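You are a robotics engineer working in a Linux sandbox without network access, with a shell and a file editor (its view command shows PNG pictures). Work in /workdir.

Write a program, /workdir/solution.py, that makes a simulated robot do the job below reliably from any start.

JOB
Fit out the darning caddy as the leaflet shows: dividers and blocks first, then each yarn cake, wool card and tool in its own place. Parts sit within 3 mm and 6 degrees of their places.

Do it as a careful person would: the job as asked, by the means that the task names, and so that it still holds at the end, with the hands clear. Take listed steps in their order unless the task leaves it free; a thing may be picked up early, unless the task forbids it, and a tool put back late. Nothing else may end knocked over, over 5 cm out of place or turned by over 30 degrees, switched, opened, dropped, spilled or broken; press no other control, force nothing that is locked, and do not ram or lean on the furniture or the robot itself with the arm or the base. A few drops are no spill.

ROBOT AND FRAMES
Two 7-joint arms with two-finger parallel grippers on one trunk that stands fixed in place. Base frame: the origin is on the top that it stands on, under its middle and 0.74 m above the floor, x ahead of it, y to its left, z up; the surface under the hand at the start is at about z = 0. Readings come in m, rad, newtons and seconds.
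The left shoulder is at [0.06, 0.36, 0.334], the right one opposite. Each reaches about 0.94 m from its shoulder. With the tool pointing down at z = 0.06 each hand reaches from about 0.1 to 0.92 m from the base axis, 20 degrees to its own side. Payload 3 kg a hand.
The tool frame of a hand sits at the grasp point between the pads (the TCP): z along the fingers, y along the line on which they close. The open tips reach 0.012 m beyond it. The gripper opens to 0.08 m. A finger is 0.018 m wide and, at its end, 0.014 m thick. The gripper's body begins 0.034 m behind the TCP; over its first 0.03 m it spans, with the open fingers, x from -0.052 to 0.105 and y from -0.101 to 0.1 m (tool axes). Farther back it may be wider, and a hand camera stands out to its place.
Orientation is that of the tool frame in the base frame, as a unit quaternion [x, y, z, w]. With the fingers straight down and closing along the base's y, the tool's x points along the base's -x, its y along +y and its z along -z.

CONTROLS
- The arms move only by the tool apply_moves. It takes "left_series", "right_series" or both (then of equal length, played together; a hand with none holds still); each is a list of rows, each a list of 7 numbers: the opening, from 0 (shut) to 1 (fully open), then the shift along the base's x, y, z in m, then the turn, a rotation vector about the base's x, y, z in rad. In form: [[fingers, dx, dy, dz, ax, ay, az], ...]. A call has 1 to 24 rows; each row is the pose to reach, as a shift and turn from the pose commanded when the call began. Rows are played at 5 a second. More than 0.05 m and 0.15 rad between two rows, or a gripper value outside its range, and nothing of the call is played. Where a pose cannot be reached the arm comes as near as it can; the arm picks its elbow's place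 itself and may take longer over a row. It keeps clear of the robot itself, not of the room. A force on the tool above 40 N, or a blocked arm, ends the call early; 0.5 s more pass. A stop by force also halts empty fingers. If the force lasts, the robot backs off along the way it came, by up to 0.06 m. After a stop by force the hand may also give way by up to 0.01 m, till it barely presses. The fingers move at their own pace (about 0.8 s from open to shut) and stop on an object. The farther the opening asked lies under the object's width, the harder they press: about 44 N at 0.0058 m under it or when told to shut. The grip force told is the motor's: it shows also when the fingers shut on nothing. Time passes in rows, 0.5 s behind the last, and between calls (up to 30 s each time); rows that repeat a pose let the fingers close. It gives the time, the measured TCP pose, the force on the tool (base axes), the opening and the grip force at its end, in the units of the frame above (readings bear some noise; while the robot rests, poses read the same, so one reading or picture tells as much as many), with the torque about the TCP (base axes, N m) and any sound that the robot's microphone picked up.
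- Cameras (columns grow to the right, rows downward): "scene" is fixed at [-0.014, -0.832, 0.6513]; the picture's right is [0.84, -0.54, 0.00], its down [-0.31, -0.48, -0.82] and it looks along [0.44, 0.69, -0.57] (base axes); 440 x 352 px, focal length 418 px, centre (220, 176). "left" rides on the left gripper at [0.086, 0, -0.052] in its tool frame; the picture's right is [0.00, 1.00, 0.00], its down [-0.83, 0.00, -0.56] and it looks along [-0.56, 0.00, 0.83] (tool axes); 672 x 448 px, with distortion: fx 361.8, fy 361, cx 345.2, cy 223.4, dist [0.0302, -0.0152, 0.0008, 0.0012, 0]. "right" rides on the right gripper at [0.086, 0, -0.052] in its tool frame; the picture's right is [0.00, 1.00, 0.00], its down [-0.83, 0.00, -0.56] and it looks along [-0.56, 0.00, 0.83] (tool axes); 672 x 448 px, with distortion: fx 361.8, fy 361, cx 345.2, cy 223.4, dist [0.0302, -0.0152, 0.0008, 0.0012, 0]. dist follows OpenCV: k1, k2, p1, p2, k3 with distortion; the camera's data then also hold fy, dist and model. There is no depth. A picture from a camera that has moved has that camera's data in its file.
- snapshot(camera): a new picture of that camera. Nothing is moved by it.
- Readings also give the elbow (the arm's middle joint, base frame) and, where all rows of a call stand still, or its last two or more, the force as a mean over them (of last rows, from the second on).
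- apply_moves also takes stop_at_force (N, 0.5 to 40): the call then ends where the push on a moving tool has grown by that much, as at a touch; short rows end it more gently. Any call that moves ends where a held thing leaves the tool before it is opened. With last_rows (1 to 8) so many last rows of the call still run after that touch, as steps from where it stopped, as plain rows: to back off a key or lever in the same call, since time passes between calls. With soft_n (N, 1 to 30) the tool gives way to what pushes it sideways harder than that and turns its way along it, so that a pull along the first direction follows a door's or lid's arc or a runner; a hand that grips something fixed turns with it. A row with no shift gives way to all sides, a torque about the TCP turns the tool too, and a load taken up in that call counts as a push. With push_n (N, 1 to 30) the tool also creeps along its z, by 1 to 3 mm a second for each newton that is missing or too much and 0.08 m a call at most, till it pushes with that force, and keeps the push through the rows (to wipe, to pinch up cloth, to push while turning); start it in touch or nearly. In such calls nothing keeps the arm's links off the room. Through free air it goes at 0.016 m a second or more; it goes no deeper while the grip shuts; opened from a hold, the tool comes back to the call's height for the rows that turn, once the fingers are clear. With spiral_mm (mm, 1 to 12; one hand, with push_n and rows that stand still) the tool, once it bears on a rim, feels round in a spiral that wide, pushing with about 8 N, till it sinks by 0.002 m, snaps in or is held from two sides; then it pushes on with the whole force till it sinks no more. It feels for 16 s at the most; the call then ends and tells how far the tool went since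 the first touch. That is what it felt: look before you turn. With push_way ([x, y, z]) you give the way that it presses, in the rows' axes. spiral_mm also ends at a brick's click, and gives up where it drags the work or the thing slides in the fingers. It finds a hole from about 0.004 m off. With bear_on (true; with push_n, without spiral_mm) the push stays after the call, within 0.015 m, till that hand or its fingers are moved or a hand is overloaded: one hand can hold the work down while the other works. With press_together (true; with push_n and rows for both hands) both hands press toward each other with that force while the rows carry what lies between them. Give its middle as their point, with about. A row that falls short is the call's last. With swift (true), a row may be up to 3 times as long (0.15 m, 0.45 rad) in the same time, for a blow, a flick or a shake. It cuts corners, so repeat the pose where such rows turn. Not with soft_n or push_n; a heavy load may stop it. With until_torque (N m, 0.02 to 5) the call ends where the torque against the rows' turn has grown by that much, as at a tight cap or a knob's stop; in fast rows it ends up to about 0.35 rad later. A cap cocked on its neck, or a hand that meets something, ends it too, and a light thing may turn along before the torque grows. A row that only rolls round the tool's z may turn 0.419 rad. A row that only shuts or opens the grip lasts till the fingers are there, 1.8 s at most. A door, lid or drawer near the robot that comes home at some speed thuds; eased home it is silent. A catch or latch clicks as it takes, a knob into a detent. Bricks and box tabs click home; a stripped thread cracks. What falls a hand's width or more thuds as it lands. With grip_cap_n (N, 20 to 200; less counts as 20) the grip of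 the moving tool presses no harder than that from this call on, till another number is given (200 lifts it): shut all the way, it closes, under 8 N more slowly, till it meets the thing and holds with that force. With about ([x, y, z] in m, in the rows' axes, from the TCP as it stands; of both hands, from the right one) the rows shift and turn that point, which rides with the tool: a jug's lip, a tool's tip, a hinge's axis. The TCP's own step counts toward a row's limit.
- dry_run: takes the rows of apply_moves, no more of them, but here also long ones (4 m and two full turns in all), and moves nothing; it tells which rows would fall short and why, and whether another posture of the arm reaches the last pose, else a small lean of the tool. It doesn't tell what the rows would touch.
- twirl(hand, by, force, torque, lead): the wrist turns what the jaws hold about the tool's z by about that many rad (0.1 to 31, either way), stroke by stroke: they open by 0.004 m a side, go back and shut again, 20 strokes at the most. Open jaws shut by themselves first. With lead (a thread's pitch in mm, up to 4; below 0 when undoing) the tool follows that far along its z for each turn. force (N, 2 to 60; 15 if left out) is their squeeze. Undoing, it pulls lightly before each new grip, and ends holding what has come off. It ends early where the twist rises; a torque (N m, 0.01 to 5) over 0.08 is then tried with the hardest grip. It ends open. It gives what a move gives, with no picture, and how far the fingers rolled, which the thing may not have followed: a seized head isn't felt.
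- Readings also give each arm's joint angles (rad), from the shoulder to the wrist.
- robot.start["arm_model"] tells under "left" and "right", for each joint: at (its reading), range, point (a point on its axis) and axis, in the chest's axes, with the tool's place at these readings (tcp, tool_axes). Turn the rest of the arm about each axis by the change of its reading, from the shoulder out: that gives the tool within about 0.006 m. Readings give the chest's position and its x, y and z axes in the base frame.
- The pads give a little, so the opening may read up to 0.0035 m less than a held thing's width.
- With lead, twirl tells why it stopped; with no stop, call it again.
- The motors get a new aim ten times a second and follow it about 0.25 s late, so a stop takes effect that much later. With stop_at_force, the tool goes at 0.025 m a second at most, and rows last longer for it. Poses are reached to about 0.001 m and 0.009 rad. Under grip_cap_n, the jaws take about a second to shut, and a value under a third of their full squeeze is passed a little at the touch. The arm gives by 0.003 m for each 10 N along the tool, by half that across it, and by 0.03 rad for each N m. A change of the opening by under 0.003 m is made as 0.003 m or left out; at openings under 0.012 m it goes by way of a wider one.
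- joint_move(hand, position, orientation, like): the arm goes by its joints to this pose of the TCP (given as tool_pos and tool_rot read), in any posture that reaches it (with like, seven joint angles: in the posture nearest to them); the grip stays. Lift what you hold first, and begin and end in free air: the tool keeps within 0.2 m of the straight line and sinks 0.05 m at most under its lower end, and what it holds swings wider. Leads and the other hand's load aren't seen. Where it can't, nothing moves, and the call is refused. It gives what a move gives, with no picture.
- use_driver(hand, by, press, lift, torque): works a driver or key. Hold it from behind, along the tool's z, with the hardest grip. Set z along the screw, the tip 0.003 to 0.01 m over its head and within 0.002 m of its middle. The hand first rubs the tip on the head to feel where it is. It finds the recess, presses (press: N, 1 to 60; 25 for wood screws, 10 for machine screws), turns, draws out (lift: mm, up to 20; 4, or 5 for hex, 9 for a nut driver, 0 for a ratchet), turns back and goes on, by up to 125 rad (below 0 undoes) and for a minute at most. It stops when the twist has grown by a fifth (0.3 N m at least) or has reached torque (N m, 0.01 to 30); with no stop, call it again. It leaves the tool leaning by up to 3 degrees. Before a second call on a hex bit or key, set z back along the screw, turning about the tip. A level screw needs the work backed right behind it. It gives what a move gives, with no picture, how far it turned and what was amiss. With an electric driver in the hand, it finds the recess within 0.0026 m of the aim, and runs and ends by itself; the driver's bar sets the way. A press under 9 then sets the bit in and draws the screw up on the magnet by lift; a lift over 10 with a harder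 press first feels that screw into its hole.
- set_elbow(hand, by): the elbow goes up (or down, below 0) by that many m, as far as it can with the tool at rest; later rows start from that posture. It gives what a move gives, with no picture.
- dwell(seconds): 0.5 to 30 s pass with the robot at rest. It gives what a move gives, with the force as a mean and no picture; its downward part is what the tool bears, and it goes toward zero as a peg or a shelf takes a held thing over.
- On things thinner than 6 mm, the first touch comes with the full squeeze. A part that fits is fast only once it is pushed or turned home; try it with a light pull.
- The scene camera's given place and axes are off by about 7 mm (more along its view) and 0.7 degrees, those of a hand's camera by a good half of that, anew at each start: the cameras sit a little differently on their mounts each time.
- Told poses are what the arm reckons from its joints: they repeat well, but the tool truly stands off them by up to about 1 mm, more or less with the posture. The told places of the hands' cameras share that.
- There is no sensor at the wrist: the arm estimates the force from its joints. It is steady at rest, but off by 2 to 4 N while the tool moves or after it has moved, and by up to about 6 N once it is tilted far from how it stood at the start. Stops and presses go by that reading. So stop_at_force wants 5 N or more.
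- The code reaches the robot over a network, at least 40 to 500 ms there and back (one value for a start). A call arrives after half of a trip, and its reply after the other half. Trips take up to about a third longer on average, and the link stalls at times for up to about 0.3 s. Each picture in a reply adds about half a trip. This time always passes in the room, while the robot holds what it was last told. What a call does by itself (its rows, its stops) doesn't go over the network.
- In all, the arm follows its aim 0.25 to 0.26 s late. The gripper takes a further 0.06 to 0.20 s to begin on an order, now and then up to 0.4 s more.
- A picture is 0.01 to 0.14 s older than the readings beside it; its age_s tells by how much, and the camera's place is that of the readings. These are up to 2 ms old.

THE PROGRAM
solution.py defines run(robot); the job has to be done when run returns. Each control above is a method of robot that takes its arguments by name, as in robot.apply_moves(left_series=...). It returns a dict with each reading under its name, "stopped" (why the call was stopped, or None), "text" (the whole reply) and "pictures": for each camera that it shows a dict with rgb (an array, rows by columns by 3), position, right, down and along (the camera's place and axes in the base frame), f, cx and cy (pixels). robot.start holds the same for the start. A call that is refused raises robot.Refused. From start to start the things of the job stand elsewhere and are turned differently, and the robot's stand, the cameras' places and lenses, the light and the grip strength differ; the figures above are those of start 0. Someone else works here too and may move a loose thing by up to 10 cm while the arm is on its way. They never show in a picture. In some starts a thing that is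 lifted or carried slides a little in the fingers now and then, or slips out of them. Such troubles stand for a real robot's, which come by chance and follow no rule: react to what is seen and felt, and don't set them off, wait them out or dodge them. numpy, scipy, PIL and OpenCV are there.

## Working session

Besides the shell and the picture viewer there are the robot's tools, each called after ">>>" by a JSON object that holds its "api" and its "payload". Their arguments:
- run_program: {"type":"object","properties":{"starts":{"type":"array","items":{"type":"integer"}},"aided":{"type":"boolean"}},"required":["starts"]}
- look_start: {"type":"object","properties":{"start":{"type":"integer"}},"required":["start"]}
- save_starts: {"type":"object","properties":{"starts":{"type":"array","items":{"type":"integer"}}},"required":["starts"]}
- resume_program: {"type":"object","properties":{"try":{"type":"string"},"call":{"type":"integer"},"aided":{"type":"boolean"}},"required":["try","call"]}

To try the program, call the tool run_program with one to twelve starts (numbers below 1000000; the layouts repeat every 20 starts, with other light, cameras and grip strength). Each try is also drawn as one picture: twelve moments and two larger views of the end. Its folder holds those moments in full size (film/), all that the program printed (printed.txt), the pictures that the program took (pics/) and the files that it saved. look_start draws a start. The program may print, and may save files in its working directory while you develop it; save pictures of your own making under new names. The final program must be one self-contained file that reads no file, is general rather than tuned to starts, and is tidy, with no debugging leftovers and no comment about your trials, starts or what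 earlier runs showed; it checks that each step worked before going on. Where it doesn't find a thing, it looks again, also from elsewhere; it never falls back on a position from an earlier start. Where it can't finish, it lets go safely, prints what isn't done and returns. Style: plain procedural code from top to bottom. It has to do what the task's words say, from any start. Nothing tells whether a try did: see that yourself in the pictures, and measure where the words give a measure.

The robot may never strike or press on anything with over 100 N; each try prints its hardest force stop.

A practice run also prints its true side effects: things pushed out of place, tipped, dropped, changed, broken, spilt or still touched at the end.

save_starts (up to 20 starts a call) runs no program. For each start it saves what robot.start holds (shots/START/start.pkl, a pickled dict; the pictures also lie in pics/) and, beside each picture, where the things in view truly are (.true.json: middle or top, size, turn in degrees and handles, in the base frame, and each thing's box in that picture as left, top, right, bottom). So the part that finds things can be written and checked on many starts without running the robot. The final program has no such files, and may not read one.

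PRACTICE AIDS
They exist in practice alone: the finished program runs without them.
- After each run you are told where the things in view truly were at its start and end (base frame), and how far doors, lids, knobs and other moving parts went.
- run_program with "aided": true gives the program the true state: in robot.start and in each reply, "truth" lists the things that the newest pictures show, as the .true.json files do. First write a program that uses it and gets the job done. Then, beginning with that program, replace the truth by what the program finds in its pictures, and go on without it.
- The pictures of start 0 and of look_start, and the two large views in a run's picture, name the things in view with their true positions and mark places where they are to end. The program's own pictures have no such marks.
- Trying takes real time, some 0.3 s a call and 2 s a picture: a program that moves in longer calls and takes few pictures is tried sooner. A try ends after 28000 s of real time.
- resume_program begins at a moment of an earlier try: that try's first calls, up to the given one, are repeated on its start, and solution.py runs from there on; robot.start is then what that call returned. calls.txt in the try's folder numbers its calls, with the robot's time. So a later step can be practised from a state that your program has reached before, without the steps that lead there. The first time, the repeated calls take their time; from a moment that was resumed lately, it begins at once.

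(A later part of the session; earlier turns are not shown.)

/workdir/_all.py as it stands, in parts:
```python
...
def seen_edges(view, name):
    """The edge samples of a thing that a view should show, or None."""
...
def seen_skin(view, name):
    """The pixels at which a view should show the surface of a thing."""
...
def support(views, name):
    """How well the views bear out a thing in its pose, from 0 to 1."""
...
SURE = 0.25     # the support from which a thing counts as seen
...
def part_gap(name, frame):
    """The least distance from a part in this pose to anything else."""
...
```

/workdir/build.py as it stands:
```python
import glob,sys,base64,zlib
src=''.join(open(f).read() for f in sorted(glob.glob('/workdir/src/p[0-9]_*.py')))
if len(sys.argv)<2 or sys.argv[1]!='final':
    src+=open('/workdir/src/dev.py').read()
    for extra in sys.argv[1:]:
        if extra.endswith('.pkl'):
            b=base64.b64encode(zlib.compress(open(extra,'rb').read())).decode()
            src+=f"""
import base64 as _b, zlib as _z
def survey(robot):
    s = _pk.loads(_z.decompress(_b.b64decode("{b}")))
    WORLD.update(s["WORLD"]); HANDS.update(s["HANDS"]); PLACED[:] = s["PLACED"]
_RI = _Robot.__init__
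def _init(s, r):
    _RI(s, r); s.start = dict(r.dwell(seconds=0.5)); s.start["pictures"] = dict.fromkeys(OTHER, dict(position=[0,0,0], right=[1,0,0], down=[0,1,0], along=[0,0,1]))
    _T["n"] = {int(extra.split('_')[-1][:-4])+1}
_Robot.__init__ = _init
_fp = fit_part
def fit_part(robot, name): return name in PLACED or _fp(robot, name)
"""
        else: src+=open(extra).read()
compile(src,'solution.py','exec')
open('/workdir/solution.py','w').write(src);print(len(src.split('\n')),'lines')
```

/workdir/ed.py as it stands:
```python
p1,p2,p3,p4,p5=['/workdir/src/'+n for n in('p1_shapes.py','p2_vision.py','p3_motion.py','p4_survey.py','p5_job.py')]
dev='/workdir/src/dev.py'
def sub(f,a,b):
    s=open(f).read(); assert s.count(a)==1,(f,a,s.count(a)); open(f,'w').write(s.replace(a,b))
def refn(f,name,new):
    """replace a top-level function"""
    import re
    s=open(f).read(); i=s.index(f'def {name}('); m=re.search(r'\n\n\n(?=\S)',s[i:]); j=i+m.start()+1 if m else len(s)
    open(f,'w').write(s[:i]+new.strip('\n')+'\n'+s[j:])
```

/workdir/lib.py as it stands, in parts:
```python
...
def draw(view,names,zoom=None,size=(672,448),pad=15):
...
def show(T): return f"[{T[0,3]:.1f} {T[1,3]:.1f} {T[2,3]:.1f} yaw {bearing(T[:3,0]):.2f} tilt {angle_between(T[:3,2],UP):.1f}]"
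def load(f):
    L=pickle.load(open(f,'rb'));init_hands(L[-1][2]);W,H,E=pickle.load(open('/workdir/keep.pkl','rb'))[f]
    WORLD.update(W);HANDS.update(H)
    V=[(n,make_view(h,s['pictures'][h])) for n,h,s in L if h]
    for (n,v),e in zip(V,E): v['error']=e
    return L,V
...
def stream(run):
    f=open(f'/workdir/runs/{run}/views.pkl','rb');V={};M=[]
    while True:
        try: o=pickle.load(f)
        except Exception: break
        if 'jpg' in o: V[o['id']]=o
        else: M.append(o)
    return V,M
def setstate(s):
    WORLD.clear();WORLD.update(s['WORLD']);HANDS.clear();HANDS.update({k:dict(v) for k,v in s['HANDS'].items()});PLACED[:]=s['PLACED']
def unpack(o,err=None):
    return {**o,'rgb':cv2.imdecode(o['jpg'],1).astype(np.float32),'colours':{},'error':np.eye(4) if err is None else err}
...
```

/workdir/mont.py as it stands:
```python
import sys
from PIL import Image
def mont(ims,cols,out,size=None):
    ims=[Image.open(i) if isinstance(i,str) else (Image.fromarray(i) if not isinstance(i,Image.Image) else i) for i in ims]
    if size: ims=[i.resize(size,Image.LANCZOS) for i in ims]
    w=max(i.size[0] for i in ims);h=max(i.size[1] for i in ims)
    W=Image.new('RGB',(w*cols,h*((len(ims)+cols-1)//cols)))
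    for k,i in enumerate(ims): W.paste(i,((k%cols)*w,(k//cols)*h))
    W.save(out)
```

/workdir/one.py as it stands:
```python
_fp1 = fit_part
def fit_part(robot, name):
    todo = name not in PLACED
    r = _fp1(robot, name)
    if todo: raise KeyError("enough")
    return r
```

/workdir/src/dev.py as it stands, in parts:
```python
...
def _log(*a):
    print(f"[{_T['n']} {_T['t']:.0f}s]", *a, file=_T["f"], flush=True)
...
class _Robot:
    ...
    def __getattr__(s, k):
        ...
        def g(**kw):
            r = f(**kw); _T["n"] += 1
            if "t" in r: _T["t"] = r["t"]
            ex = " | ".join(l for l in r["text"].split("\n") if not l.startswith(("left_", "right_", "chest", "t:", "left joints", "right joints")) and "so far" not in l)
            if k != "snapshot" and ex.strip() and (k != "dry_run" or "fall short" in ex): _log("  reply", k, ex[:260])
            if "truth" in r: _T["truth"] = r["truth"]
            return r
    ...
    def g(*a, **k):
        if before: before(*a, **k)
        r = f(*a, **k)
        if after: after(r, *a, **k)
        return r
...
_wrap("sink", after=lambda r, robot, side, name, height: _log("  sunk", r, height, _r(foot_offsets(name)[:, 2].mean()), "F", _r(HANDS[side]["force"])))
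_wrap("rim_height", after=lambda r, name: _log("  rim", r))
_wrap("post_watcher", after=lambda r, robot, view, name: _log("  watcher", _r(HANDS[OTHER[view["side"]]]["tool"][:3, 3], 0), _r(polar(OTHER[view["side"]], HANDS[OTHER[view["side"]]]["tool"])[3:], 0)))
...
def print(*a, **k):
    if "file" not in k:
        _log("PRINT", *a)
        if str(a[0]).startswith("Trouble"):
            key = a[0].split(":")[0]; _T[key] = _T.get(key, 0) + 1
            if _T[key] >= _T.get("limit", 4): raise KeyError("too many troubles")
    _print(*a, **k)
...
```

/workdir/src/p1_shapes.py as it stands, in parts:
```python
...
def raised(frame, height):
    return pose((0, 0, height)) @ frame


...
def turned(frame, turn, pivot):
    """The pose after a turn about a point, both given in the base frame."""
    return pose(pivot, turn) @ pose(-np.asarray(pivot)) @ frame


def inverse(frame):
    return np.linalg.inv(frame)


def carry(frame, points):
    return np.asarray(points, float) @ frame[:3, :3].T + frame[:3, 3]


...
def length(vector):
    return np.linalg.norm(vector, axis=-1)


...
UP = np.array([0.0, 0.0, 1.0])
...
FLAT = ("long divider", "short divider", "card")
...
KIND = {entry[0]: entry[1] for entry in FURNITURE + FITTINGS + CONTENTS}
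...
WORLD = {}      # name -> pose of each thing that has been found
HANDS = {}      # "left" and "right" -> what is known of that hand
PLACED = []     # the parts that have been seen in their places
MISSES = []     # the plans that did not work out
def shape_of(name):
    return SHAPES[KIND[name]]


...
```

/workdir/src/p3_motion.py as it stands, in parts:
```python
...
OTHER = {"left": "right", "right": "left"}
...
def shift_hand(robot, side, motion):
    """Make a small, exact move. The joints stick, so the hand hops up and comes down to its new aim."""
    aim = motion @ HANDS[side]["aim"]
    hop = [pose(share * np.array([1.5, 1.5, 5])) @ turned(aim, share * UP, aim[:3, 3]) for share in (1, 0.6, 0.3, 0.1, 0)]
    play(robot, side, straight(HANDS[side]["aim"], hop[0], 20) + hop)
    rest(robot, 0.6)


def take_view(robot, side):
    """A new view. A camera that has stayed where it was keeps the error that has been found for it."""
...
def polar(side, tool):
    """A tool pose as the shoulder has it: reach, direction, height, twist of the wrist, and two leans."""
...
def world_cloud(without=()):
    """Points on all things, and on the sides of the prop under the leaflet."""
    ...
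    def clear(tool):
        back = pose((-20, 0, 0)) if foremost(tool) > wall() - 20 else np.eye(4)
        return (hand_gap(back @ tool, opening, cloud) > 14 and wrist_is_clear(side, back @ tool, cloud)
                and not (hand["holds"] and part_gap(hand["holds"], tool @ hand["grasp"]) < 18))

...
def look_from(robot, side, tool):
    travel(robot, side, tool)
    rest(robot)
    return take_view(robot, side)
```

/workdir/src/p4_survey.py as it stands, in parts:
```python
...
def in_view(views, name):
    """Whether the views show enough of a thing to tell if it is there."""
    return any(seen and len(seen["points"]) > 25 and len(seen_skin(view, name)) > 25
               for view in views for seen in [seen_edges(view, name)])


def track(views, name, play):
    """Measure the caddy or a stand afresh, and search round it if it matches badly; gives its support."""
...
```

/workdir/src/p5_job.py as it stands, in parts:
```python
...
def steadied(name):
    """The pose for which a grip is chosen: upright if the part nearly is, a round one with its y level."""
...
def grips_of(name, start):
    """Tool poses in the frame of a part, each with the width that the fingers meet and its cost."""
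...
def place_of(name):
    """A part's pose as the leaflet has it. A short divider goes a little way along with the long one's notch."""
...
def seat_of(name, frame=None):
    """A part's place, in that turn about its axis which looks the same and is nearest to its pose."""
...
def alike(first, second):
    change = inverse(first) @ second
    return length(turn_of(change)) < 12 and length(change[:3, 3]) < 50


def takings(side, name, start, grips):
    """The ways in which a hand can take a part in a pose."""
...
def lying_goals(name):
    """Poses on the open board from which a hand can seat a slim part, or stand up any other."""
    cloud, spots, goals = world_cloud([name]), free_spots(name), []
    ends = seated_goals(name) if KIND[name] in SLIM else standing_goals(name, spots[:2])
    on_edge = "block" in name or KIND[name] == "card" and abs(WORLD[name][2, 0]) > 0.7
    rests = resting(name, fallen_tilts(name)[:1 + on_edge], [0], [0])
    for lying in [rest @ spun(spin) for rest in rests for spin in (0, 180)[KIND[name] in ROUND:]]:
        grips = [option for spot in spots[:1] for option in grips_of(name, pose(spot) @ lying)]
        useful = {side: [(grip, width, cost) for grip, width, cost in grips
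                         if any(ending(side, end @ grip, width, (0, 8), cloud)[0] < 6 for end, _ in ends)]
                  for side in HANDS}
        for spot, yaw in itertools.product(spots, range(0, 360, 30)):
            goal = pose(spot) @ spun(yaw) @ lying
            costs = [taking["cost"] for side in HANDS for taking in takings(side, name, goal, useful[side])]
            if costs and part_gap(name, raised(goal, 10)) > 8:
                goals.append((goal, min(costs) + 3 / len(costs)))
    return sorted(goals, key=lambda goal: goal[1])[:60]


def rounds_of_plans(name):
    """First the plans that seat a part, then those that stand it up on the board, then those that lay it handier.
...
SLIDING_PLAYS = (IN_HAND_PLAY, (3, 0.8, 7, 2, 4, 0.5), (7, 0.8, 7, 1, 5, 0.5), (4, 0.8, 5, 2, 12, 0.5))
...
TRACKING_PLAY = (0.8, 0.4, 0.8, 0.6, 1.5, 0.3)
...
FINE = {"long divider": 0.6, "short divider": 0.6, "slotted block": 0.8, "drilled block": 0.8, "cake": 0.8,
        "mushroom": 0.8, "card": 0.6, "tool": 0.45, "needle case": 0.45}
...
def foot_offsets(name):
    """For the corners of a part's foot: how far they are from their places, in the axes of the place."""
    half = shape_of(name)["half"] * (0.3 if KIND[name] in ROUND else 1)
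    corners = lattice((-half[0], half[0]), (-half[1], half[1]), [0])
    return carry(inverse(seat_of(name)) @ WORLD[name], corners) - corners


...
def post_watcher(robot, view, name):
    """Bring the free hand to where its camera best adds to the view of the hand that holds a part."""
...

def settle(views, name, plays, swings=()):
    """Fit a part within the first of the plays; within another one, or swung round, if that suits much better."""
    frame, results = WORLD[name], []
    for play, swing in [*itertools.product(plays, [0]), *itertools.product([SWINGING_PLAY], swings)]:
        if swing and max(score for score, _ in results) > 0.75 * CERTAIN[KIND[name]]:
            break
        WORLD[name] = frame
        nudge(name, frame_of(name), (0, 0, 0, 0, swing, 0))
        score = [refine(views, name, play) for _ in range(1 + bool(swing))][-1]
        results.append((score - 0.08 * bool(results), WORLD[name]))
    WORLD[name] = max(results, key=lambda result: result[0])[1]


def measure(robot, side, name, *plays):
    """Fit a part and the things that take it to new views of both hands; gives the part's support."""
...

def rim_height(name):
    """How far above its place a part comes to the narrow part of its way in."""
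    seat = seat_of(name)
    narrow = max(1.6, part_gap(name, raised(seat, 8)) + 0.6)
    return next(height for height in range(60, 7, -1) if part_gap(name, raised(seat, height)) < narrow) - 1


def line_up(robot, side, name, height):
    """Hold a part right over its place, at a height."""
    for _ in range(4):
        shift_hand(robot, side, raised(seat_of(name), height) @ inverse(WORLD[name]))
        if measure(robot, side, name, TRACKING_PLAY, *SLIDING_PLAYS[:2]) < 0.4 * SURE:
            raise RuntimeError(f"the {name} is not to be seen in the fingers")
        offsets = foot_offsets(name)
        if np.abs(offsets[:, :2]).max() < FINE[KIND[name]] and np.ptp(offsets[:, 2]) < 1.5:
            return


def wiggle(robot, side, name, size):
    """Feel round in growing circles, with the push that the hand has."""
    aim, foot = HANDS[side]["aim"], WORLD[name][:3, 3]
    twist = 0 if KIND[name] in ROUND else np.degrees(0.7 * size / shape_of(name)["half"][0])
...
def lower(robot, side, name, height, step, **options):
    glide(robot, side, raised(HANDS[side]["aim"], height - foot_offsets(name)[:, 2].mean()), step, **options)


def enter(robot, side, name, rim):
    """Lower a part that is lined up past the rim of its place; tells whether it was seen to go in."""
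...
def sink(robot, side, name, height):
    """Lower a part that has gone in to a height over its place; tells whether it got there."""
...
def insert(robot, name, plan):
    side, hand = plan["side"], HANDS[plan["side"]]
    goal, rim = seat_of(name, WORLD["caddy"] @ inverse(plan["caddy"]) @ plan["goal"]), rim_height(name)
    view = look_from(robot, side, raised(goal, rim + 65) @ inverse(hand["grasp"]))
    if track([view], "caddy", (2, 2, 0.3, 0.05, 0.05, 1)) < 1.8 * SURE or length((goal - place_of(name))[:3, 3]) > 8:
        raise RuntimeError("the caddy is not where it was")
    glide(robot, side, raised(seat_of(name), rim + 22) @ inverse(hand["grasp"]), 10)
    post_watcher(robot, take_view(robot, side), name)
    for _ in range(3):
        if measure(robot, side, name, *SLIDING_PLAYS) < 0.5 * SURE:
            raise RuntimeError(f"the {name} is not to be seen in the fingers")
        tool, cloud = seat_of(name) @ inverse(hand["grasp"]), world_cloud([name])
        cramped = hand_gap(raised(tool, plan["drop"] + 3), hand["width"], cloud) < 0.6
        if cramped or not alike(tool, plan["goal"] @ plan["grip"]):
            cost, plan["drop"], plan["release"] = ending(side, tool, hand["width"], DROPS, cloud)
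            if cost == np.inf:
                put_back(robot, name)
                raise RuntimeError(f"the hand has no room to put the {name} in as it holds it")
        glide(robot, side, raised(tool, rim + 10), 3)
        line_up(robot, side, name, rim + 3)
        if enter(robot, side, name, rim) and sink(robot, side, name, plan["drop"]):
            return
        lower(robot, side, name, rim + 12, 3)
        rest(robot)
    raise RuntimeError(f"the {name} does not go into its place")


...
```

```bash
cd /workdir; grep -E "NOTE (drop|confirm)|PLAN .* card|reply dry" runs/046_start182/trace.txt | tail -5 | cut -c1-250; echo; grep -E "NOTE (drop|confirm)|PLAN .* card|reply dry" runs/046_start183/trace.txt | tail -5| cut -c1-250; echo; sed -n '/PART slotted/,/DONE drilled/p' runs/046_start184/trace.txt | cut -c1-240 | grep -v "find\|joints\|rim \|watcher"; ls runs/046_start18[23]/state_* | sort -t_ -k3 -n | tail -8
```

```text
[618 1300s] NOTE drop at row 6 of 18 [417.0, -193.0, 164.0]
[662 1409s] NOTE confirm green card True [389.0, -216.0, 31.0] tilt 133 truth d=[1.0, 1.0, -0.0] tilt 132
[701 1538s] NOTE confirm green card True [389.0, -216.0, 32.0] tilt 133 truth d=[1.0, 1.0, -1.0] tilt 132
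[740 1667s] NOTE confirm green card True [389.0, -216.0, 31.0] tilt 133 truth d=[1.0, 1.0, -0.0] tilt 132
[779 1797s] NOTE confirm green card True [389.0, -216.0, 31.0] tilt 133 truth d=[1.0, 1.0, -0.0] tilt 132

[769 1718s] NOTE drop at row 6 of 20 [473.0, -168.0, 192.0]
[812 1831s] NOTE confirm blue card True [479.0, -122.0, 57.0] tilt 163 truth d=[-2.0, 0.0, -0.0] tilt 162
[852 1968s] NOTE confirm blue card True [479.0, -122.0, 57.0] tilt 163 truth d=[-2.0, 0.0, -0.0] tilt 162
[892 2104s] NOTE confirm blue card True [479.0, -122.0, 57.0] tilt 163 truth d=[-2.0, 0.0, -0.0] tilt 162
[933 2243s] NOTE confirm blue card True [479.0, -122.0, 57.0] tilt 163 truth d=[-2.0, 0.0, -0.0] tilt 162

[179 308s] PART slotted block
[184 319s] PLAN slotted block [500.1 70.0 9.1 yaw -180.0 tilt 0.1] left cost 0.8 open 80.0 rel 72.0 drop 0 final True grip [0.0, 0.0, 44.0] pitch 0 take [527.0, -33.0, 53.0, -12.0, 0.0, 0.0] leave [383.0, -47.0, 61.0, 2.0, -0.0, 0.0]
[187 322s]   still slotted block True [500.8 69.4 9.3 yaw -179.9 tilt 0.4] v49 s=0.92
[190 328s]   shut 58.0 [-0.9, 0.4, -0.7]
[191 330s]   took op 58.0
[194 334s]   caddy check 0.87
[202 344s]   grasp v52 s=0.83 moved [0.5, 0.4, 0.3] [0.2, -0.4, 0.0]
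[202 344s]   meas v52 s=0.83 dx=0.56 dy=[0.39, 0.51] z=[71.9, 71.9] tilt=0.1 F=[-0.1, 1.0, -1.6] lag=[-0.1, 0.2, -0.3] op=58.0 cad=[355.1, 19.1, 9.4],-0.05 gr=[-0.1, -0.3, 43.7]
[207 350s]   meas v54 s=0.84 dx=-0.74 dy=[-0.09, -0.07] z=[53.8, 53.8] tilt=0.1 F=[0.9, -0.3, -1.0] lag=[0.6, 0.2, 0.2] op=58.0 cad=[355.3, 19.3, 9.4],-0.06 gr=[-0.1, 0.2, 43.8]
[211 354s]   meas v56 s=0.86 dx=-0.61 dy=[0.49, 0.48] z=[47.1, 47.1] tilt=0.1 F=[0.0, 0.0, -0.3] lag=[0.3, -0.2, 0.2] op=58.0 cad=[355.5, 19.3, 9.2],-0.07 gr=[0.3, 0.1, 43.9]
[213 361s]   reply apply_moves stopped in row 2 (left hand): the force on the tool changed by as much as was asked; the commanded pose now lies on the row's line, as far along as the tool got
[213 361s]   sunk True 0 0.1 F [0.7, -0.1, 0.3]
[219 366s]   meas v58 s=0.88 dx=0.29 dy=[-0.29, -0.18] z=[0.3, 0.3] tilt=0.3 F=[0.1, 0.1, -0.6] lag=[0.0, 0.3, -0.2] op=72.0 cad=[355.2, 19.3, 9.1],-0.05
[219 366s] DONE slotted block cpu 90
[219 366s] PART drilled block
[223 374s] PLAN drilled block [471.1 -8.0 9.1 yaw -89.3 tilt 0.1] right cost 1.6 open 80.0 rel 72.0 drop 0 final True grip [0.0, 0.0, 44.0] pitch 0 take [541.0, 41.0, 53.0, -85.0, 0.0, 0.0] leave [414.0, 51.0, 61.0, -6.0, -0.0, 0.0]
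[226 380s]   still drilled block True [471.5 -6.7 9.1 yaw -89.4 tilt 0.2] v60 s=0.91
[229 385s]   shut 58.3 [-2.9, -0.9, 3.8]
[230 387s]   took op 58.3
[233 393s]   caddy check 0.85
[241 403s]   grasp v63 s=0.85 moved [0.0, 2.8, -1.3] [0.1, -0.1, 0.0]
[241 403s]   meas v63 s=0.85 dx=-0.61 dy=[2.87, 3.04] z=[51.0, 51.0] tilt=0.2 F=[-1.8, 0.1, 1.0] lag=[-0.8, 0.2, 0.3] op=58.3 cad=[355.5, 21.5, 8.8],-0.07 gr=[0.0, -2.6, 45.1]
[246 409s]   meas v65 s=0.84 dx=0.69 dy=[21.45, 11.71] z=[26.8, 55.8] tilt=32.7 F=[-2.0, -6.7, 8.6] lag=[0.9, -1.3, 3.5] op=58.5 cad=[355.5, 21.5, 8.6],-0.06 gr=[0.3, 3.1, 41.7]
[250 413s]   meas v67 s=0.85 dx=0.19 dy=[20.96, 12.56] z=[27.6, 56.1] tilt=32.1 F=[-0.6, -6.4, 11.0] lag=[1.0, -1.3, 3.3] op=58.3 cad=[355.2, 21.2, 9.1],-0.06 gr=[0.3, 3.9, 35.4]
[251 415s]   reply apply_moves right hand out of reach, approached as far as the arm can: row 2 (row 2: the arm would meet the other arm; short by 0.001 m and 0.105 rad)
[254 416s]   meas v69 s=0.87 dx=-0.17 dy=[20.78, 12.95] z=[28.0, 56.4] tilt=31.7 F=[0.5, -5.9, 9.3] lag=[-0.2, 0.0, 0.0] op=58.3 cad=[355.2, 21.0, 9.0],-0.07 gr=[0.2, 4.1, 34.2]
[255 418s]   reply apply_moves right hand out of reach, approached as far as the arm can: row 1 (row 1: the arm would meet the other arm; short by 0.001 m and 0.105 rad)
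[258 419s]   meas v71 s=0.87 dx=-0.09 dy=[20.91, 13.09] z=[28.0, 56.6] tilt=31.9 F=[-0.4, -5.3, 9.6] lag=[0.0, 0.0, 0.0] op=58.3 cad=[355.3, 21.1, 9.0],-0.07 gr=[0.1, 4.1, 34.3]
[262 425s]   meas v73 s=0.84 dx=-0.34 dy=[35.21, 10.79] z=[14.6, 59.4] tilt=56.9 F=[0.5, -6.9, 7.1] lag=[-0.2, -1.4, -0.9] op=58.3 cad=[355.1, 21.1, 8.7],-0.09 gr=[0.3, 5.2, 29.7]
[262 425s]   wiggle 1.0
[266 432s]   meas v75 s=0.83 dx=-0.60 dy=[35.43, 10.96] z=[14.2, 59.0] tilt=57.2 F=[-1.1, -3.1, 1.7] lag=[-0.5, 0.1, -1.8] op=58.3 cad=[354.9, 22.3, 8.9],-0.22 gr=[0.3, 4.8, 29.3]
[266 432s]   wiggle 1.6
[270 439s]   meas v77 s=0.86 dx=-0.82 dy=[34.73, 10.87] z=[13.5, 58.3] tilt=57.2 F=[-0.6, 0.2, 2.0] lag=[-0.7, 1.0, -2.6] op=58.3 cad=[354.8, 23.8, 9.0],-0.27 gr=[0.3, 4.4, 29.4]
[274 442s]   grasp v79 s=0.84 moved [0.1, -0.3, -0.1] [-0.0, 0.0, 0.1]
[274 442s]   meas v79 s=0.84 dx=-0.74 dy=[34.25, 10.42] z=[19.2, 64.1] tilt=57.1 F=[-1.2, 0.1, 0.4] lag=[-0.7, 1.2, -2.7] op=58.3 cad=[354.7, 24.4, 8.9],-0.27 gr=[0.2, 4.7, 29.5]
[275 446s]   reply apply_moves right hand out of reach, approached as far as the arm can: row 5 (row 5: the arm would meet the other arm; short by 0.007 m and 0.087 rad)
[275 446s] NOTE both [[0.8, -0.2, -0.3], [1.4, 0.3, -0.4]]
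[284 470s]   grasp v81 s=0.90 moved [-1.0, -0.5, 1.2] [-0.3, -0.1, 0.1]
[291 484s] PRINT Trouble with the drilled block: the hand has no room to put the drilled block in as it holds it.
[332 579s] NOTE confirm drilled block True [481.0, -6.0, 36.0] tilt 90 truth d=[-0.0, -1.0, -0.0] tilt 90
[332 579s] NOTE again drilled block True [481.0, -6.0, 36.0] tilt 90 truth d=[-0.0, -1.0, -0.0] tilt 90
[337 618s] PLAN drilled block [503.5 -6.0 36.3 yaw -89.3 tilt 90.0] left cost 3.0 open 80.0 rel 72.0 drop 0 final False grip [0.0, 15.7, 28.0] pitch 85 take [554.0, -41.0, 52.0, 87.0, 0.0, -5.0] leave [537.0, -35.0, 52.0, 20.0, 0.0, -5.0]
[341 626s]   still drilled block True [503.7 -7.6 36.4 yaw -89.2 tilt 89.6] v93 s=0.79
[344 630s]   shut 58.3 [2.0, -0.7, -0.5]
[345 632s]   took op 58.3
[348 638s]   grasp v94 s=0.91 moved [0.3, -0.1, -0.7] [-0.2, -0.0, 0.2]
[351 646s]   reply apply_moves stopped in row 4 (left hand): the force on the tool changed by as much as was asked; the commanded pose now lies on the row's line, as far along as the tool got
[367 667s] NOTE confirm drilled block True [505.0, 49.0, 36.0] tilt 90 truth d=[0.0, 1.0, -0.0] tilt 90
[369 667s] PLAN drilled block [515.9 30.1 36.1 yaw -150.0 tilt 90.1] left cost 1.4 open 80.0 rel 72.0 drop 0 final False grip [0.0, 18.0, 28.0] pitch 55 take [537.0, -35.0, 54.0, 20.0, -0.0, -35.0] leave [416.0, -0.0, 37.0, 75.0, -0.0, 55.0
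[373 704s]   still drilled block True [516.3 30.5 36.2 yaw -149.9 tilt 89.8] v98 s=0.86
[376 709s]   shut 58.3 [2.3, 1.2, -1.0]
[377 711s]   took op 58.3
[381 720s]   grasp v99 s=0.89 moved [0.4, -0.5, 0.8] [-0.3, -0.2, 0.2]
[384 728s]   reply apply_moves stopped in row 4 (left hand): the force on the tool changed by as much as was asked; the commanded pose now lies on the row's line, as far along as the tool got
[400 750s] NOTE confirm drilled block True [461.0, 349.0, 31.0] tilt 0 truth d=[0.0, 1.0, -0.0] tilt 0
[402 750s] PLAN drilled block [460.8 349.1 9.1 yaw -60.0 tilt 0.0] left cost 1.2 open 78.0 rel 68.0 drop 0 final True grip [0.0, 0.0, 44.0] pitch 0 take [401.0, -2.0, 53.0, -13.0, 0.0, 0.0] leave [473.0, -56.0, 63.0, 101.0, -0.0, 0.0]
[405 785s]   still drilled block True [461.3 349.3 9.3 yaw -59.9 tilt 0.2] v103 s=0.91
[408 790s]   shut 54.0 [-0.2, -0.6, 0.8]
[409 792s]   took op 54.0
[413 800s]   caddy check 0.64
[413 800s]   caddy check 0.87
[421 814s]   grasp v106 s=0.85 moved [-0.1, -0.4, -0.0] [-0.1, 0.0, 0.1]
[421 814s]   meas v106 s=0.86 dx=-0.30 dy=[0.49, 0.59] z=[52.0, 52.0] tilt=0.2 F=[1.3, -0.5, -0.7] lag=[-0.3, 0.6, -0.2] op=54.0 cad=[354.7, 25.0, 8.6],-0.15 gr=[0.0, 0.4, 44.1]
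[426 819s]   meas v108 s=0.85 dx=0.16 dy=[0.04, 0.05] z=[32.9, 33.4] tilt=0.5 F=[2.0, 0.1, -0.1] lag=[-0.0, 0.5, 0.1] op=54.0 cad=[355.0, 25.1, 8.2],-0.14 gr=[-0.0, 0.6, 44.5]
[430 823s]   meas v110 s=0.83 dx=-0.11 dy=[-0.23, -0.24] z=[26.9, 27.1] tilt=0.3 F=[1.6, 0.6, -0.1] lag=[-0.1, 0.1, -0.0] op=54.0 cad=[355.1, 25.3, 8.2],-0.18 gr=[-0.1, 0.1, 44.4]
[431 827s]   sunk True 0 0.9 F [1.3, 1.8, 2.9]
[437 833s]   meas v112 s=0.90 dx=-0.62 dy=[-0.51, -0.57] z=[1.1, 0.3] tilt=0.4 F=[-0.2, -0.5, -1.1] lag=[-0.7, 0.2, -0.0] op=68.0 cad=[355.2, 25.0, 8.1],-0.16
[437 833s] DONE drilled block cpu 505
runs/046_start183/state_716.pkl
runs/046_start182/state_740.pkl
runs/046_start183/state_754.pkl
runs/046_start182/state_779.pkl
runs/046_start183/state_812.pkl
runs/046_start183/state_852.pkl
runs/046_start183/state_892.pkl
runs/046_start183/state_933.pkl
```

```bash
cd /workdir && cat > t1.py <<'E'
from ed import *
refn(p5,'rim_height','''
def rim_height(name, narrow=2.6):
    """How far above its place a part comes to the narrow part of its way in."""
    seat = seat_of(name)
    narrow = max(narrow, part_gap(name, raised(seat, 8)) + 0.6)
    return next(height for height in range(60, 7, -1) if part_gap(name, raised(seat, height)) < narrow) - 2
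''')
refn(p5,'line_up','''
def line_up(robot, side, name, height):
    """Hold a part right over its place, at a height; tells whether it is near enough to go on."""
    for _ in range(4):
        shift_hand(robot, side, raised(seat_of(name), height) @ inverse(WORLD[name]))
        if measure(robot, side, name, TRACKING_PLAY, *SLIDING_PLAYS[:2]) < 0.4 * SURE:
            raise RuntimeError(f"the {name} is not to be seen in the fingers")
        offsets = foot_offsets(name)
        if not alike(raised(seat_of(name), height), WORLD[name]):
            return False
        if np.abs(offsets[:, :2]).max() < FINE[KIND[name]] and np.ptp(offsets[:, 2]) < 1.5:
            break
    return np.abs(offsets[:, :2]).max() < 2.5
''')
sub(p5,'''        line_up(robot, side, name, rim + 3)
        if enter(robot, side, name, rim) and sink(robot, side, name, plan["drop"]):
            return
        lower(robot, side, name, rim + 12, 3)
''','''        if (line_up(robot, side, name, rim + 3) and enter(robot, side, name, rim)
                and sink(robot, side, name, plan["drop"])):
            return
        lower(robot, side, name, hover, 3)
''')
sub(p5,'''    view = look_from(robot, side, raised(goal, rim + 65)''','''    hover = max(rim + 22, rim_height(name, 7) + 8)
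    view = look_from(robot, side, raised(goal, rim + 65)''')
sub(p5,"raised(seat_of(name), rim + 22) @","raised(seat_of(name), hover) @")
sub(p5,'''    return sorted(goals, key=lambda goal: goal[1])[:60]
''','''    goals = sorted(goals, key=lambda goal: goal[1])[:60]
    return goals + [(raised(goal, 13), cost + 2) for goal, cost in goals if KIND[name] in FLAT]
''')
sub(p5,'''"""Poses on the open board from which a hand can seat a slim part, or stand up any other."""''','''"""Poses on the open board from which a hand can seat a slim part, or stand up any other.

    A flat part may be let go a little above them, for the finger tips can stand out under it.
    """''')
sub(dev,'lambda r, name: _log("  rim", r)','lambda r, name, *a: _log("  rim", r)')
E
python3 t1.py; cat > t2.py <<'E'
from lib import *
V,M=stream('046_start184');setstate(M[-1]);W=dict(WORLD);order=list(PLACED)
for k,name in enumerate(order):
    WORLD.clear();WORLD.update({n:f for n,f in W.items() if n not in order[k+1:]});PLACED[:]=order[:k]
    print(name,rim_height(name),rim_height(name,7),end='; ')
print()
for run,name in (('046_start182/state_662','green card'),('046_start183/state_812','blue card')):
    setstate(pickle.load(open(f'runs/{run}.pkl','rb')));MISSES[:]=[];t=time.time()
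    st=steadied(name);print(show(st),[len(list(takings(s,name,st,grips_of(name,st)))) for s in HANDS])
    for k,pl in enumerate(rounds_of_plans(name)):
        print(k,len(pl),round(time.time()-t))
        for p in pl[:3]: print('  ',p['side'],round(p['cost'],1),p['width'],p['grip'][:3,3],polar(p['side'],p['start']@p['grip']).round(),polar(p['side'],p['goal']@p['grip']).round(),show(p['goal']))
E
python3 t2.py
```

```text
long divider 30 35; left short divider 30 35; right short divider 30 35; slotted block 49 54; drilled block 49 54; teal cake 22 47; red cake 22 29; yellow cake 22 30; mushroom 20 47; green card 20 27; pink card 20 25; blue card 20 25; latch hook 26 31; crochet hook 26 31; loom pick 26 31; needle case 26 31; 
[411.6 -215.7 52.4 yaw -90.00 tilt 132.7] [59, 60]
0 0 2
1 330 45
   left 4.9 44 [0.   9.82 2.93] [670. -59.  58. -76.   1.  18.] [393. -16.  35. -29.  -0. -25.] [438.4 255.8 25.3 yaw 0.00 tilt 90.0]
   left 4.9 44 [0.   6.42 6.07] [670. -59.  53. -76.   1.  23.] [394. -16.  32. -29.  -0. -20.] [438.4 255.8 25.3 yaw 0.00 tilt 90.0]
   left 4.9 44 [ 0.   10.1   2.67] [670. -59.  58. -76.   1.  23.] [393. -16.  35. -29.  -0. -20.] [438.4 255.8 25.3 yaw 0.00 tilt 90.0]
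[480.3 -131.3 87.0 yaw 87.26 tilt 162.8] [64, 72]
0 0 3
1 0 42
```

```bash
cd /workdir && cat > t2.py <<'E'
from lib import *
name='blue card'
setstate(pickle.load(open(f'runs/046_start183/state_812.pkl','rb')));MISSES[:]=[];t=time.time()
st=steadied(name);cloud=world_cloud([name])
T=[t for s in HANDS for t in takings(s,name,st,grips_of(name,st))]
G=lying_goals(name);print(len(G),show(G[0][0]),show(G[-1][0]))
print(sorted({(t['width'],*t['grip'][:3,3].round().astype(int).tolist(),round(np.degrees(np.arctan2(t['grip'][1,2],t['grip'][2,2])))) for t in T})[::3])
print(sorted({tuple(np.round(g[2,:3],1).tolist()) for g,c in G}))
E
python3 t2.py
```

```text
120 [384.7 -293.8 12.3 yaw 30.00 tilt 90.0] [414.1 384.4 25.3 yaw -90.00 tilt 90.0]
[(44, 0, -1, -2, -45), (44, 0, -1, -2, -30), (44, 0, -1, -2, 25), (44, 0, -1, -2, 40), (44, 0, -1, -1, -15), (44, 0, -1, -1, 20), (44, 0, -1, 0, 5), (44, 0, 0, 3, -40), (44, 0, 0, 3, -25), (44, 0, 0, 3, 30), (44, 0, 0, 3, 45), (44, 0, 0, 4, -10), (44, 0, 0, 5, -5), (44, 0, 0, 5, 10)]
[(0.0, -1.0, 0.0), (0.0, 1.0, 0.0)]
```

```bash
cd /workdir && sed -i 's/(raised(goal, 13), cost + 2)/(raised(goal, 16), cost + 2)/' src/p5_job.py && cat > t2.py <<'E'
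from lib import *
name='blue card'
setstate(pickle.load(open(f'runs/046_start183/state_812.pkl','rb')));MISSES[:]=[];t=time.time()
for k,pl in enumerate(rounds_of_plans(name)):
        print(k,len(pl),round(time.time()-t))
        for p in pl[:3]: print('  ',p['side'],round(p['cost'],1),p['width'],p['grip'][:3,3],polar(p['side'],p['start']@p['grip']).round(),polar(p['side'],p['goal']@p['grip']).round(),show(p['goal']))
E
python3 t2.py; python3 build.py runs/046_start183/state_812.pkl one.py
```

```text
0 0 1
1 2 44
   right 8.8 44 [-0.   -0.67 -1.91] [478.  29.  89. 111. -19. -46.] [846.  59.  28. 106.   0.  45.] [493.2 368.9 28.3 yaw 120.00 tilt 90.0]
   right 9.0 44 [-0.   -0.43  3.08] [479.  29.  84. 111. -19. -46.] [851.  59.  28. 106.   0.  45.] [493.2 368.9 28.3 yaw 120.00 tilt 90.0]
2209 lines
```

```bash
cd /workdir && cat > t1.py <<'E'
from ed import *
sub(p5,'''    return goals + [(raised(goal, 16), cost + 2) for goal, cost in goals if KIND[name] in FLAT]
''','''    top = 2 * shape_of(name)["half"][2] * UP
    return goals + [(turned(goal, 35 * np.cross(UP, goal[:3, 2]), carry(goal, top)), cost + 2)
                    for goal, cost in goals if KIND[name] in FLAT]
''')
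sub(p5,"A flat part may be let go a little above them, for the finger tips can stand out under it.","A flat part that is held by its foot may be let go with the foot still raised: it drops flat.")
E
python3 t1.py; cat > t2.py <<'E'
from lib import *
for run,name in (('046_start182/state_662','green card'),('046_start183/state_812','blue card')):
    setstate(pickle.load(open(f'runs/{run}.pkl','rb')));MISSES[:]=[];t=time.time()
    for k,pl in enumerate(rounds_of_plans(name)):
        print(k,len(pl),round(time.time()-t))
        for p in pl[:2]: print('  ',p['side'],round(p['cost'],1),p['width'],p['grip'][:3,3],polar(p['side'],p['start']@p['grip']).round(),polar(p['side'],p['goal']@p['grip']).round(),show(p['goal']))
E
python3 t2.py; python3 build.py runs/046_start183/state_812.pkl one.py
```

```text
0 0 1
1 2197 45
   right 4.0 44 [0.   9.43 3.29] [372.  23.  57. -68.  -1.  12.] [515.  41.  54.  34.   0.  20.] [443.3 -13.0 47.9 yaw 30.00 tilt 125.0]
   right 4.0 44 [0.   5.32 7.09] [372.  23.  51. -68.  -1.   7.] [515.  41.  48.  34.   0.  15.] [443.3 -13.0 47.9 yaw 30.00 tilt 125.0]
0 0 1
1 1229 49
   left 4.7 44 [ 0.   -0.35  4.7 ] [645. -49.  83. -87. -17.  -8.] [470.   5.  45. 100.  -0.  50.] [530.0 401.5 47.9 yaw -30.00 tilt 125.0]
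   left 4.7 44 [ 0.   -0.32  5.47] [645. -49.  82.  91.  17.  -2.] [469.   5.  45. 100.   0.  50.] [530.0 401.5 47.9 yaw 150.00 tilt 125.0]
2211 lines
```

>>> {"api": "resume_program", "payload": {"try": "046_start183", "call": 812}}

```text
start 183: the program ran to its end; ended at 2299 s after 169 calls; force stops 0; side effects: none; picture: runs/047_start183/film.png
truly, at the start (base frame, m): long divider middle [0.378, 0.36, 0.039], turned -90.0 degrees; short divider middle [0.34, 0.36, 0.038], turned -90.0 degrees; short divider middle [0.302, 0.36, 0.038], turned -90.0 degrees; yarn cake middle [0.555, 0.321, 0.033], turned 91.0 degrees; yarn cake middle [0.551, 0.444, 0.033], turned 167.0 degrees; yarn cake middle [0.473, 0.22, 0.033], turned 91.0 degrees; slotted block middle [0.511, 0.102, 0.031], turned 164.0 degrees; drilled block middle [0.489, 0.012, 0.031], turned 21.0 degrees; small darning mushroom middle [0.642, -0.204, 0.017], turned 68.0 degrees; darning wool card middle [0.473, -0.251, 0.044], turned -90.0 degrees; darning wool card middle [0.473, -0.119, 0.044], turned -90.0 degrees; darning wool card middle [0.473, -0.185, 0.044], turned -90.0 degrees; needle case middle [0.345, -0.148, 0.05], turned -90.0 degrees; card stand middle [0.475, -0.185, 0.021], turned -90.0 degrees; tool stand middle [0.345, -0.17, 0.023], turned -90.0 degrees; divider holder middle [0.34, 0.36, 0.017], turned -90.0 degrees
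truly, at the end (base frame, m): long divider middle [0.355, 0.07, 0.043], turned -90.0 degrees; short divider middle [0.355, 0.04, 0.042], turned 180.0 degrees; short divider middle [0.355, 0.1, 0.042], turned -180.0 degrees; yarn cake middle [0.387, 0.13, 0.041], turned 2.0 degrees; yarn cake middle [0.386, 0.071, 0.041], turned -162.0 degrees; yarn cake middle [0.386, 0.01, 0.041], turned 145.0 degrees; slotted block middle [0.324, 0.129, 0.039], turned -90.0 degrees; drilled block middle [0.323, 0.009, 0.039], turned -90.0 degrees; small darning mushroom middle [0.323, 0.07, 0.059], turned -87.0 degrees; darning wool card middle [0.306, 0.128, 0.072], turned -90.0 degrees; darning wool card middle [0.326, 0.128, 0.072], turned -90.0 degrees; darning wool card middle [0.344, 0.129, 0.072], turned 90.0 degrees; short crochet hook middle [0.345, -0.104, 0.058], turned -90.0 degrees; needle case middle [0.345, -0.148, 0.05], turned -90.0 degrees; darning caddy middle [0.355, 0.07, 0.028], turned -90.0 degrees; black project board middle [0.385, 0.07, 0.005], turned -90.0 degrees
Trouble with the blue card: the caddy is not where it was.
Trouble with the blue card: the caddy is not where it was.
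on.py", line 2094, in run
    fit_all(robot)
    ~~~~~~~^^^^^^^
  File "solution.py", line 2081, in fit_all
    fit_part(robot, name)
    ~~~~~~~~^^^^^^^^^^^^^
  File "solution.py", line 2209, in fit_part
    if todo: raise KeyError("enough")
             ^^^^^^^^^^^^^^^^^^^^^^^^
KeyError: 'enough'
```

```bash
cd /workdir && cut -c1-230 runs/047_start183/trace.txt | grep -v "^  \|Traceback\|joints\|NOTE both" | head -48
```

```text
[813 0s] PART blue card
[814 1868s]   reply apply_moves head pan, tilt: [0.112, 0.99]
[815 1870s]   reply apply_moves head pan, tilt: [0.112, 0.99]
[817 1870s] PLAN blue card [480.3 -131.3 87.0 yaw 87.3 tilt 162.8] left cost 4.7 open 68.0 rel 58.0 drop 0 final False grip [0.0, -0.4, 4.7] pitch 175 take [645.0, -49.0, 83.0, -87.0, -17.0, -8.0] leave [470.0, 5.0, 45.0, 100.0, -
[818 1877s]   reply apply_moves head pan, tilt: [0.112, 0.99]
[819 1880s]   reply apply_moves head pan, tilt: [0.112, 0.99]
[820 1881s]   reply apply_moves head pan, tilt: [0.112, 0.99]
[821 1881s]   still blue card True [477.1 -131.2 86.2 yaw 87.2 tilt 162.8] v0 s=0.68
[822 1883s]   reply apply_moves head pan, tilt: [0.112, 0.99]
[823 1886s]   reply apply_moves head pan, tilt: [0.112, 0.99]
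[824 1888s]   reply apply_moves head pan, tilt: [0.112, 0.99]
[825 1890s]   reply apply_moves head pan, tilt: [0.112, 0.99]
[825 1890s]   shut 43.7 [-2.6, -0.5, 0.8]
[826 1892s]   reply apply_moves head pan, tilt: [0.112, 0.99]
[826 1892s]   took op 43.7
[827 1898s]   reply apply_moves head pan, tilt: [0.112, 0.99]
[828 1903s]   reply apply_moves head pan, tilt: [0.112, 0.99]
[829 1905s]   reply apply_moves head pan, tilt: [0.112, 0.99]
[830 1907s]   reply dwell head pan, tilt: [0.112, 0.99]
[831 1907s]   grasp v1 s=0.61 moved [-0.5, 0.8, -5.1] [0.7, -0.3, 0.1]
[832 1909s]   reply apply_moves head pan, tilt: [0.112, 0.99]
[833 1915s]   reply apply_moves head pan, tilt: [0.112, 0.99]
[834 1916s]   reply apply_moves head pan, tilt: [0.112, 0.99]
[835 1918s]   reply apply_moves head pan, tilt: [0.112, 0.99]
[836 1920s]   reply apply_moves head pan, tilt: [0.112, 0.99]
[837 1922s]   reply apply_moves head pan, tilt: [0.112, 0.99]
[838 1924s]   reply dwell head pan, tilt: [0.112, 0.99]
[840 1928s]   reply apply_moves head pan, tilt: [0.112, 0.99]
[841 1930s]   reply dwell head pan, tilt: [0.112, 0.99]
[844 1935s]   reply apply_moves head pan, tilt: [0.112, 0.99]
[845 1937s]   reply dwell head pan, tilt: [0.112, 0.99]
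[848 1942s]   reply apply_moves head pan, tilt: [0.112, 0.99]
[849 1944s]   reply dwell head pan, tilt: [0.112, 0.99]
[850 1944s]   find blue card True [536.3 412.5 12.3 yaw -30.0 tilt 90.0] 0.77 v 2 3
[850 1944s] NOTE confirm blue card True [521.0, 386.0, 12.0] tilt 90 
[852 1944s] PLAN blue card [536.3 412.5 12.3 yaw -30.0 tilt 90.0] left cost 3.5 open 68.0 rel 58.0 drop 4 final True grip [-0.0, 13.8, 54.0] pitch 40 take [449.0, 1.0, 26.0, -76.0, 0.0, 50.0] leave [348.0, -42.0, 95.0, -94.0, 0.0,
[853 1978s]   reply apply_moves head pan, tilt: [0.112, 0.99]
[854 1980s]   reply apply_moves head pan, tilt: [0.112, 0.99]
[855 1980s]   still blue card True [536.3 412.3 12.1 yaw -30.0 tilt 89.8] v5 s=0.62
[856 1982s]   reply apply_moves head pan, tilt: [0.112, 0.99]
[857 1984s]   reply apply_moves head pan, tilt: [0.112, 0.99]
[858 1986s]   reply apply_moves head pan, tilt: [0.112, 0.99] | stopped in row 7 (left hand): the force on the tool changed by as much as was asked; the commanded pose now lies on the row's line, as far along as the tool got
[859 1989s]   reply apply_moves head pan, tilt: [0.112, 0.99]
[859 1989s]   shut 43.3 [-1.2, -0.1, 1.3]
[860 1991s]   reply apply_moves head pan, tilt: [0.112, 0.99]
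[860 1991s]   took op 43.3
[860 1991s]   rim 20
[860 1991s]   rim 25
```

```bash
cd /workdir && grep -l "head pan" runs/*/trace.txt | head -3; sed -i 's/"chest", "t:",/"chest", "head pan", "t:",/' src/dev.py; grep -v "head pan, tilt: \[[-0-9., ]*\]$" runs/047_start183/trace.txt | sed -n '/rim 25/,$p' | cut -c1-230 | grep -v "^  \|Traceback\|joints\|NOTE both\| rim " | head -40
```

```text
runs/046_start183/trace.txt
runs/047_start183/trace.txt
[864 2000s]   caddy check 0.07
[864 2000s]   find caddy False   v 6 1
[864 2000s] PRINT Trouble with the blue card: the caddy is not where it was.
[878 2032s] NOTE again blue card True [335.0, 639.0, 324.0] tilt 40 
[884 2055s]   caddy check 0.12
[884 2055s]   find caddy False   v 11 1
[884 2055s] PRINT Trouble with the blue card: the caddy is not where it was.
[888 2066s]   grasp v12 s=0.56 moved [0.0, 2.6, -0.1] [-0.1, -0.1, 0.0]
[891 2076s]   reply apply_moves head pan, tilt: [0.112, 0.99] | stopped in row 5 (left hand): the force on the tool changed by as much as was asked; the commanded pose now lies on the row's line, as far along as the tool got
[923 2138s]   find blue card True [500.2 363.8 12.9 yaw -34.3 tilt 8.7] 0.28 v 13 8
[923 2138s]   find blue card True [535.7 412.3 12.4 yaw 149.9 tilt 90.0] 0.75 v 13 8
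[935 2188s]   find blue card True [535.7 412.6 12.5 yaw -30.1 tilt 90.0] 0.73 v 21 3
[935 2188s] NOTE confirm blue card True [520.0, 386.0, 13.0] tilt 90 
[935 2188s] NOTE again blue card True [520.0, 386.0, 13.0] tilt 90 
[937 2188s] PLAN blue card [535.7 412.6 12.5 yaw -30.1 tilt 90.0] left cost 4.0 open 68.0 rel 58.0 drop 4 final True grip [-0.0, 13.9, 54.0] pitch 65 take [449.0, 1.0, 26.0, 104.0, 0.0, -25.0] leave [347.0, -42.0, 95.0, 87.0, -0.0
[941 2228s]   still blue card True [535.8 413.3 12.5 yaw -30.1 tilt 89.8] v24 s=0.68
[944 2234s]   reply apply_moves head pan, tilt: [0.112, 0.99] | stopped in row 6 (left hand): the force on the tool changed by as much as was asked; the commanded pose now lies on the row's line, as far along as the tool got
[945 2236s]   shut 42.9 [-2.8, -0.8, -0.2]
[946 2238s]   took op 42.9
[950 2250s]   caddy check 0.76
[955 2260s]   watcher [214.0, 106.0, 254.0] [-102.0, -0.0, -10.0]
[957 2260s]   grasp v27 s=0.67 moved [-0.9, 2.3, 0.5] [0.1, 0.4, -0.0]
[957 2260s]   meas v27 s=0.68 dx=-1.31 dy=[1.4, 1.77] z=[42.7, 42.3] tilt=0.5 F=[-2.1, -0.9, 3.8] lag=[-0.7, 0.2, -0.1] op=42.9 cad=[354.7, 70.1, 8.7],-0.22 gr=[0.6, 11.6, 53.6]
[962 2268s]   meas v29 s=0.65 dx=0.64 dy=[-0.06, 0.09] z=[23.1, 23.0] tilt=0.1 F=[-2.5, -0.8, 3.1] lag=[-0.1, 0.0, 0.0] op=42.9 cad=[354.8, 70.1, 8.5],-0.24 gr=[0.5, 11.5, 53.7]
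[966 2274s]   meas v31 s=0.64 dx=-0.75 dy=[-0.34, -0.5] z=[23.0, 23.0] tilt=0.4 F=[-2.2, -1.4, 3.5] lag=[-0.3, 0.6, -0.1] op=42.9 cad=[354.9, 70.0, 8.6],-0.26 gr=[0.5, 11.4, 53.5]
[970 2280s]   meas v33 s=0.65 dx=0.22 dy=[-0.28, -0.01] z=[22.8, 22.9] tilt=0.2 F=[-2.0, -1.0, 3.9] lag=[-0.3, 1.0, -0.2] op=42.9 cad=[354.7, 70.1, 8.7],-0.25 gr=[0.2, 11.8, 53.4]
[974 2286s]   meas v35 s=0.57 dx=0.63 dy=[-1.04, -0.99] z=[16.8, 16.7] tilt=1.1 F=[-2.4, -1.6, 3.4] lag=[-0.3, -0.0, -0.6] op=42.9 cad=[354.5, 70.1, 8.6],-0.25 gr=[0.3, 12.0, 53.6]
[975 2291s]   sunk True 4 4.2 F [-2.4, -1.5, 4.3]
[981 2297s]   meas v37 s=0.76 dx=-0.26 dy=[-0.04, -0.07] z=[0.7, 0.9] tilt=1.9 F=[-1.9, -2.2, 2.2] lag=[-0.4, 0.4, -0.6] op=57.7 cad=[354.5, 70.2, 8.5],-0.16
[981 2297s] DONE blue card cpu 182
KeyError: 'enough'

[981 2297s] END cpu 182 MB 299
```

```bash
cd /workdir && cat > t2.py <<'E'
from lib import *
V,M=stream('047_start183');out=[]
for i in (6,11,25):
    setstate(V[i]['before']);v=unpack(V[i]);s=seen_edges(v,'caddy');print(i,len(s['points']) if s else 0,len(seen_skin(v,'caddy')),support([v],'caddy'),in_view([v],'caddy'));out.append(draw(v,['caddy','blue card']))
mont(out,3,'v/a.png',(500,333))
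E
python3 t2.py
```

```text
6 24 4 0.06037739846169643 False
11 22 3 0.13105309236433824 False
25 53 5 0.7332127506319059 False
```

View /workdir/v/a.png

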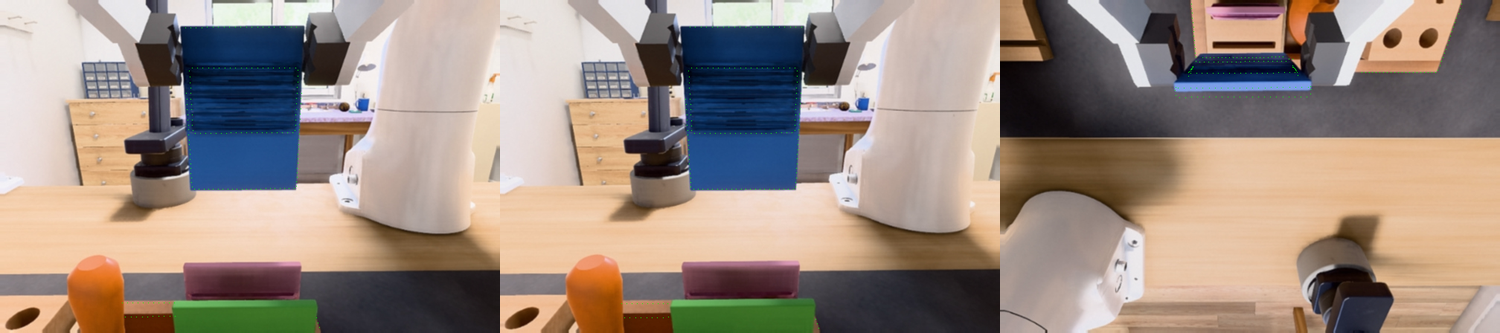

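```bash
cd /workdir && cat > t1.py <<'E'
from ed import *
sub(p5,'''    if track([view], "caddy", (2, 2, 0.3, 0.05, 0.05, 1)) < 1.8 * SURE or length((goal - place_of(name))[:3, 3]) > 8:
        raise RuntimeError("the caddy is not where it was")
''','''    if not sees_caddy(robot, view, name) or length((goal - place_of(name))[:3, 3]) > 8:
        raise RuntimeError("the caddy is not where it was")
''')
sub(p5,'''def settle(views''','''def sees_caddy(robot, view, name):
    """Measure the caddy afresh in the view of the hand that holds a part, else in one of the free hand."""
    play = (2, 2, 0.3, 0.05, 0.05, 1)
    if track([view], "caddy", play) > 1.8 * SURE:
        return True
    post_watcher(robot, view, name)
    return track([take_view(robot, OTHER[view["side"]])], "caddy", play) > 1.8 * SURE


def settle(views''')
E
python3 t1.py; python3 build.py
```

```text
2202 lines
```

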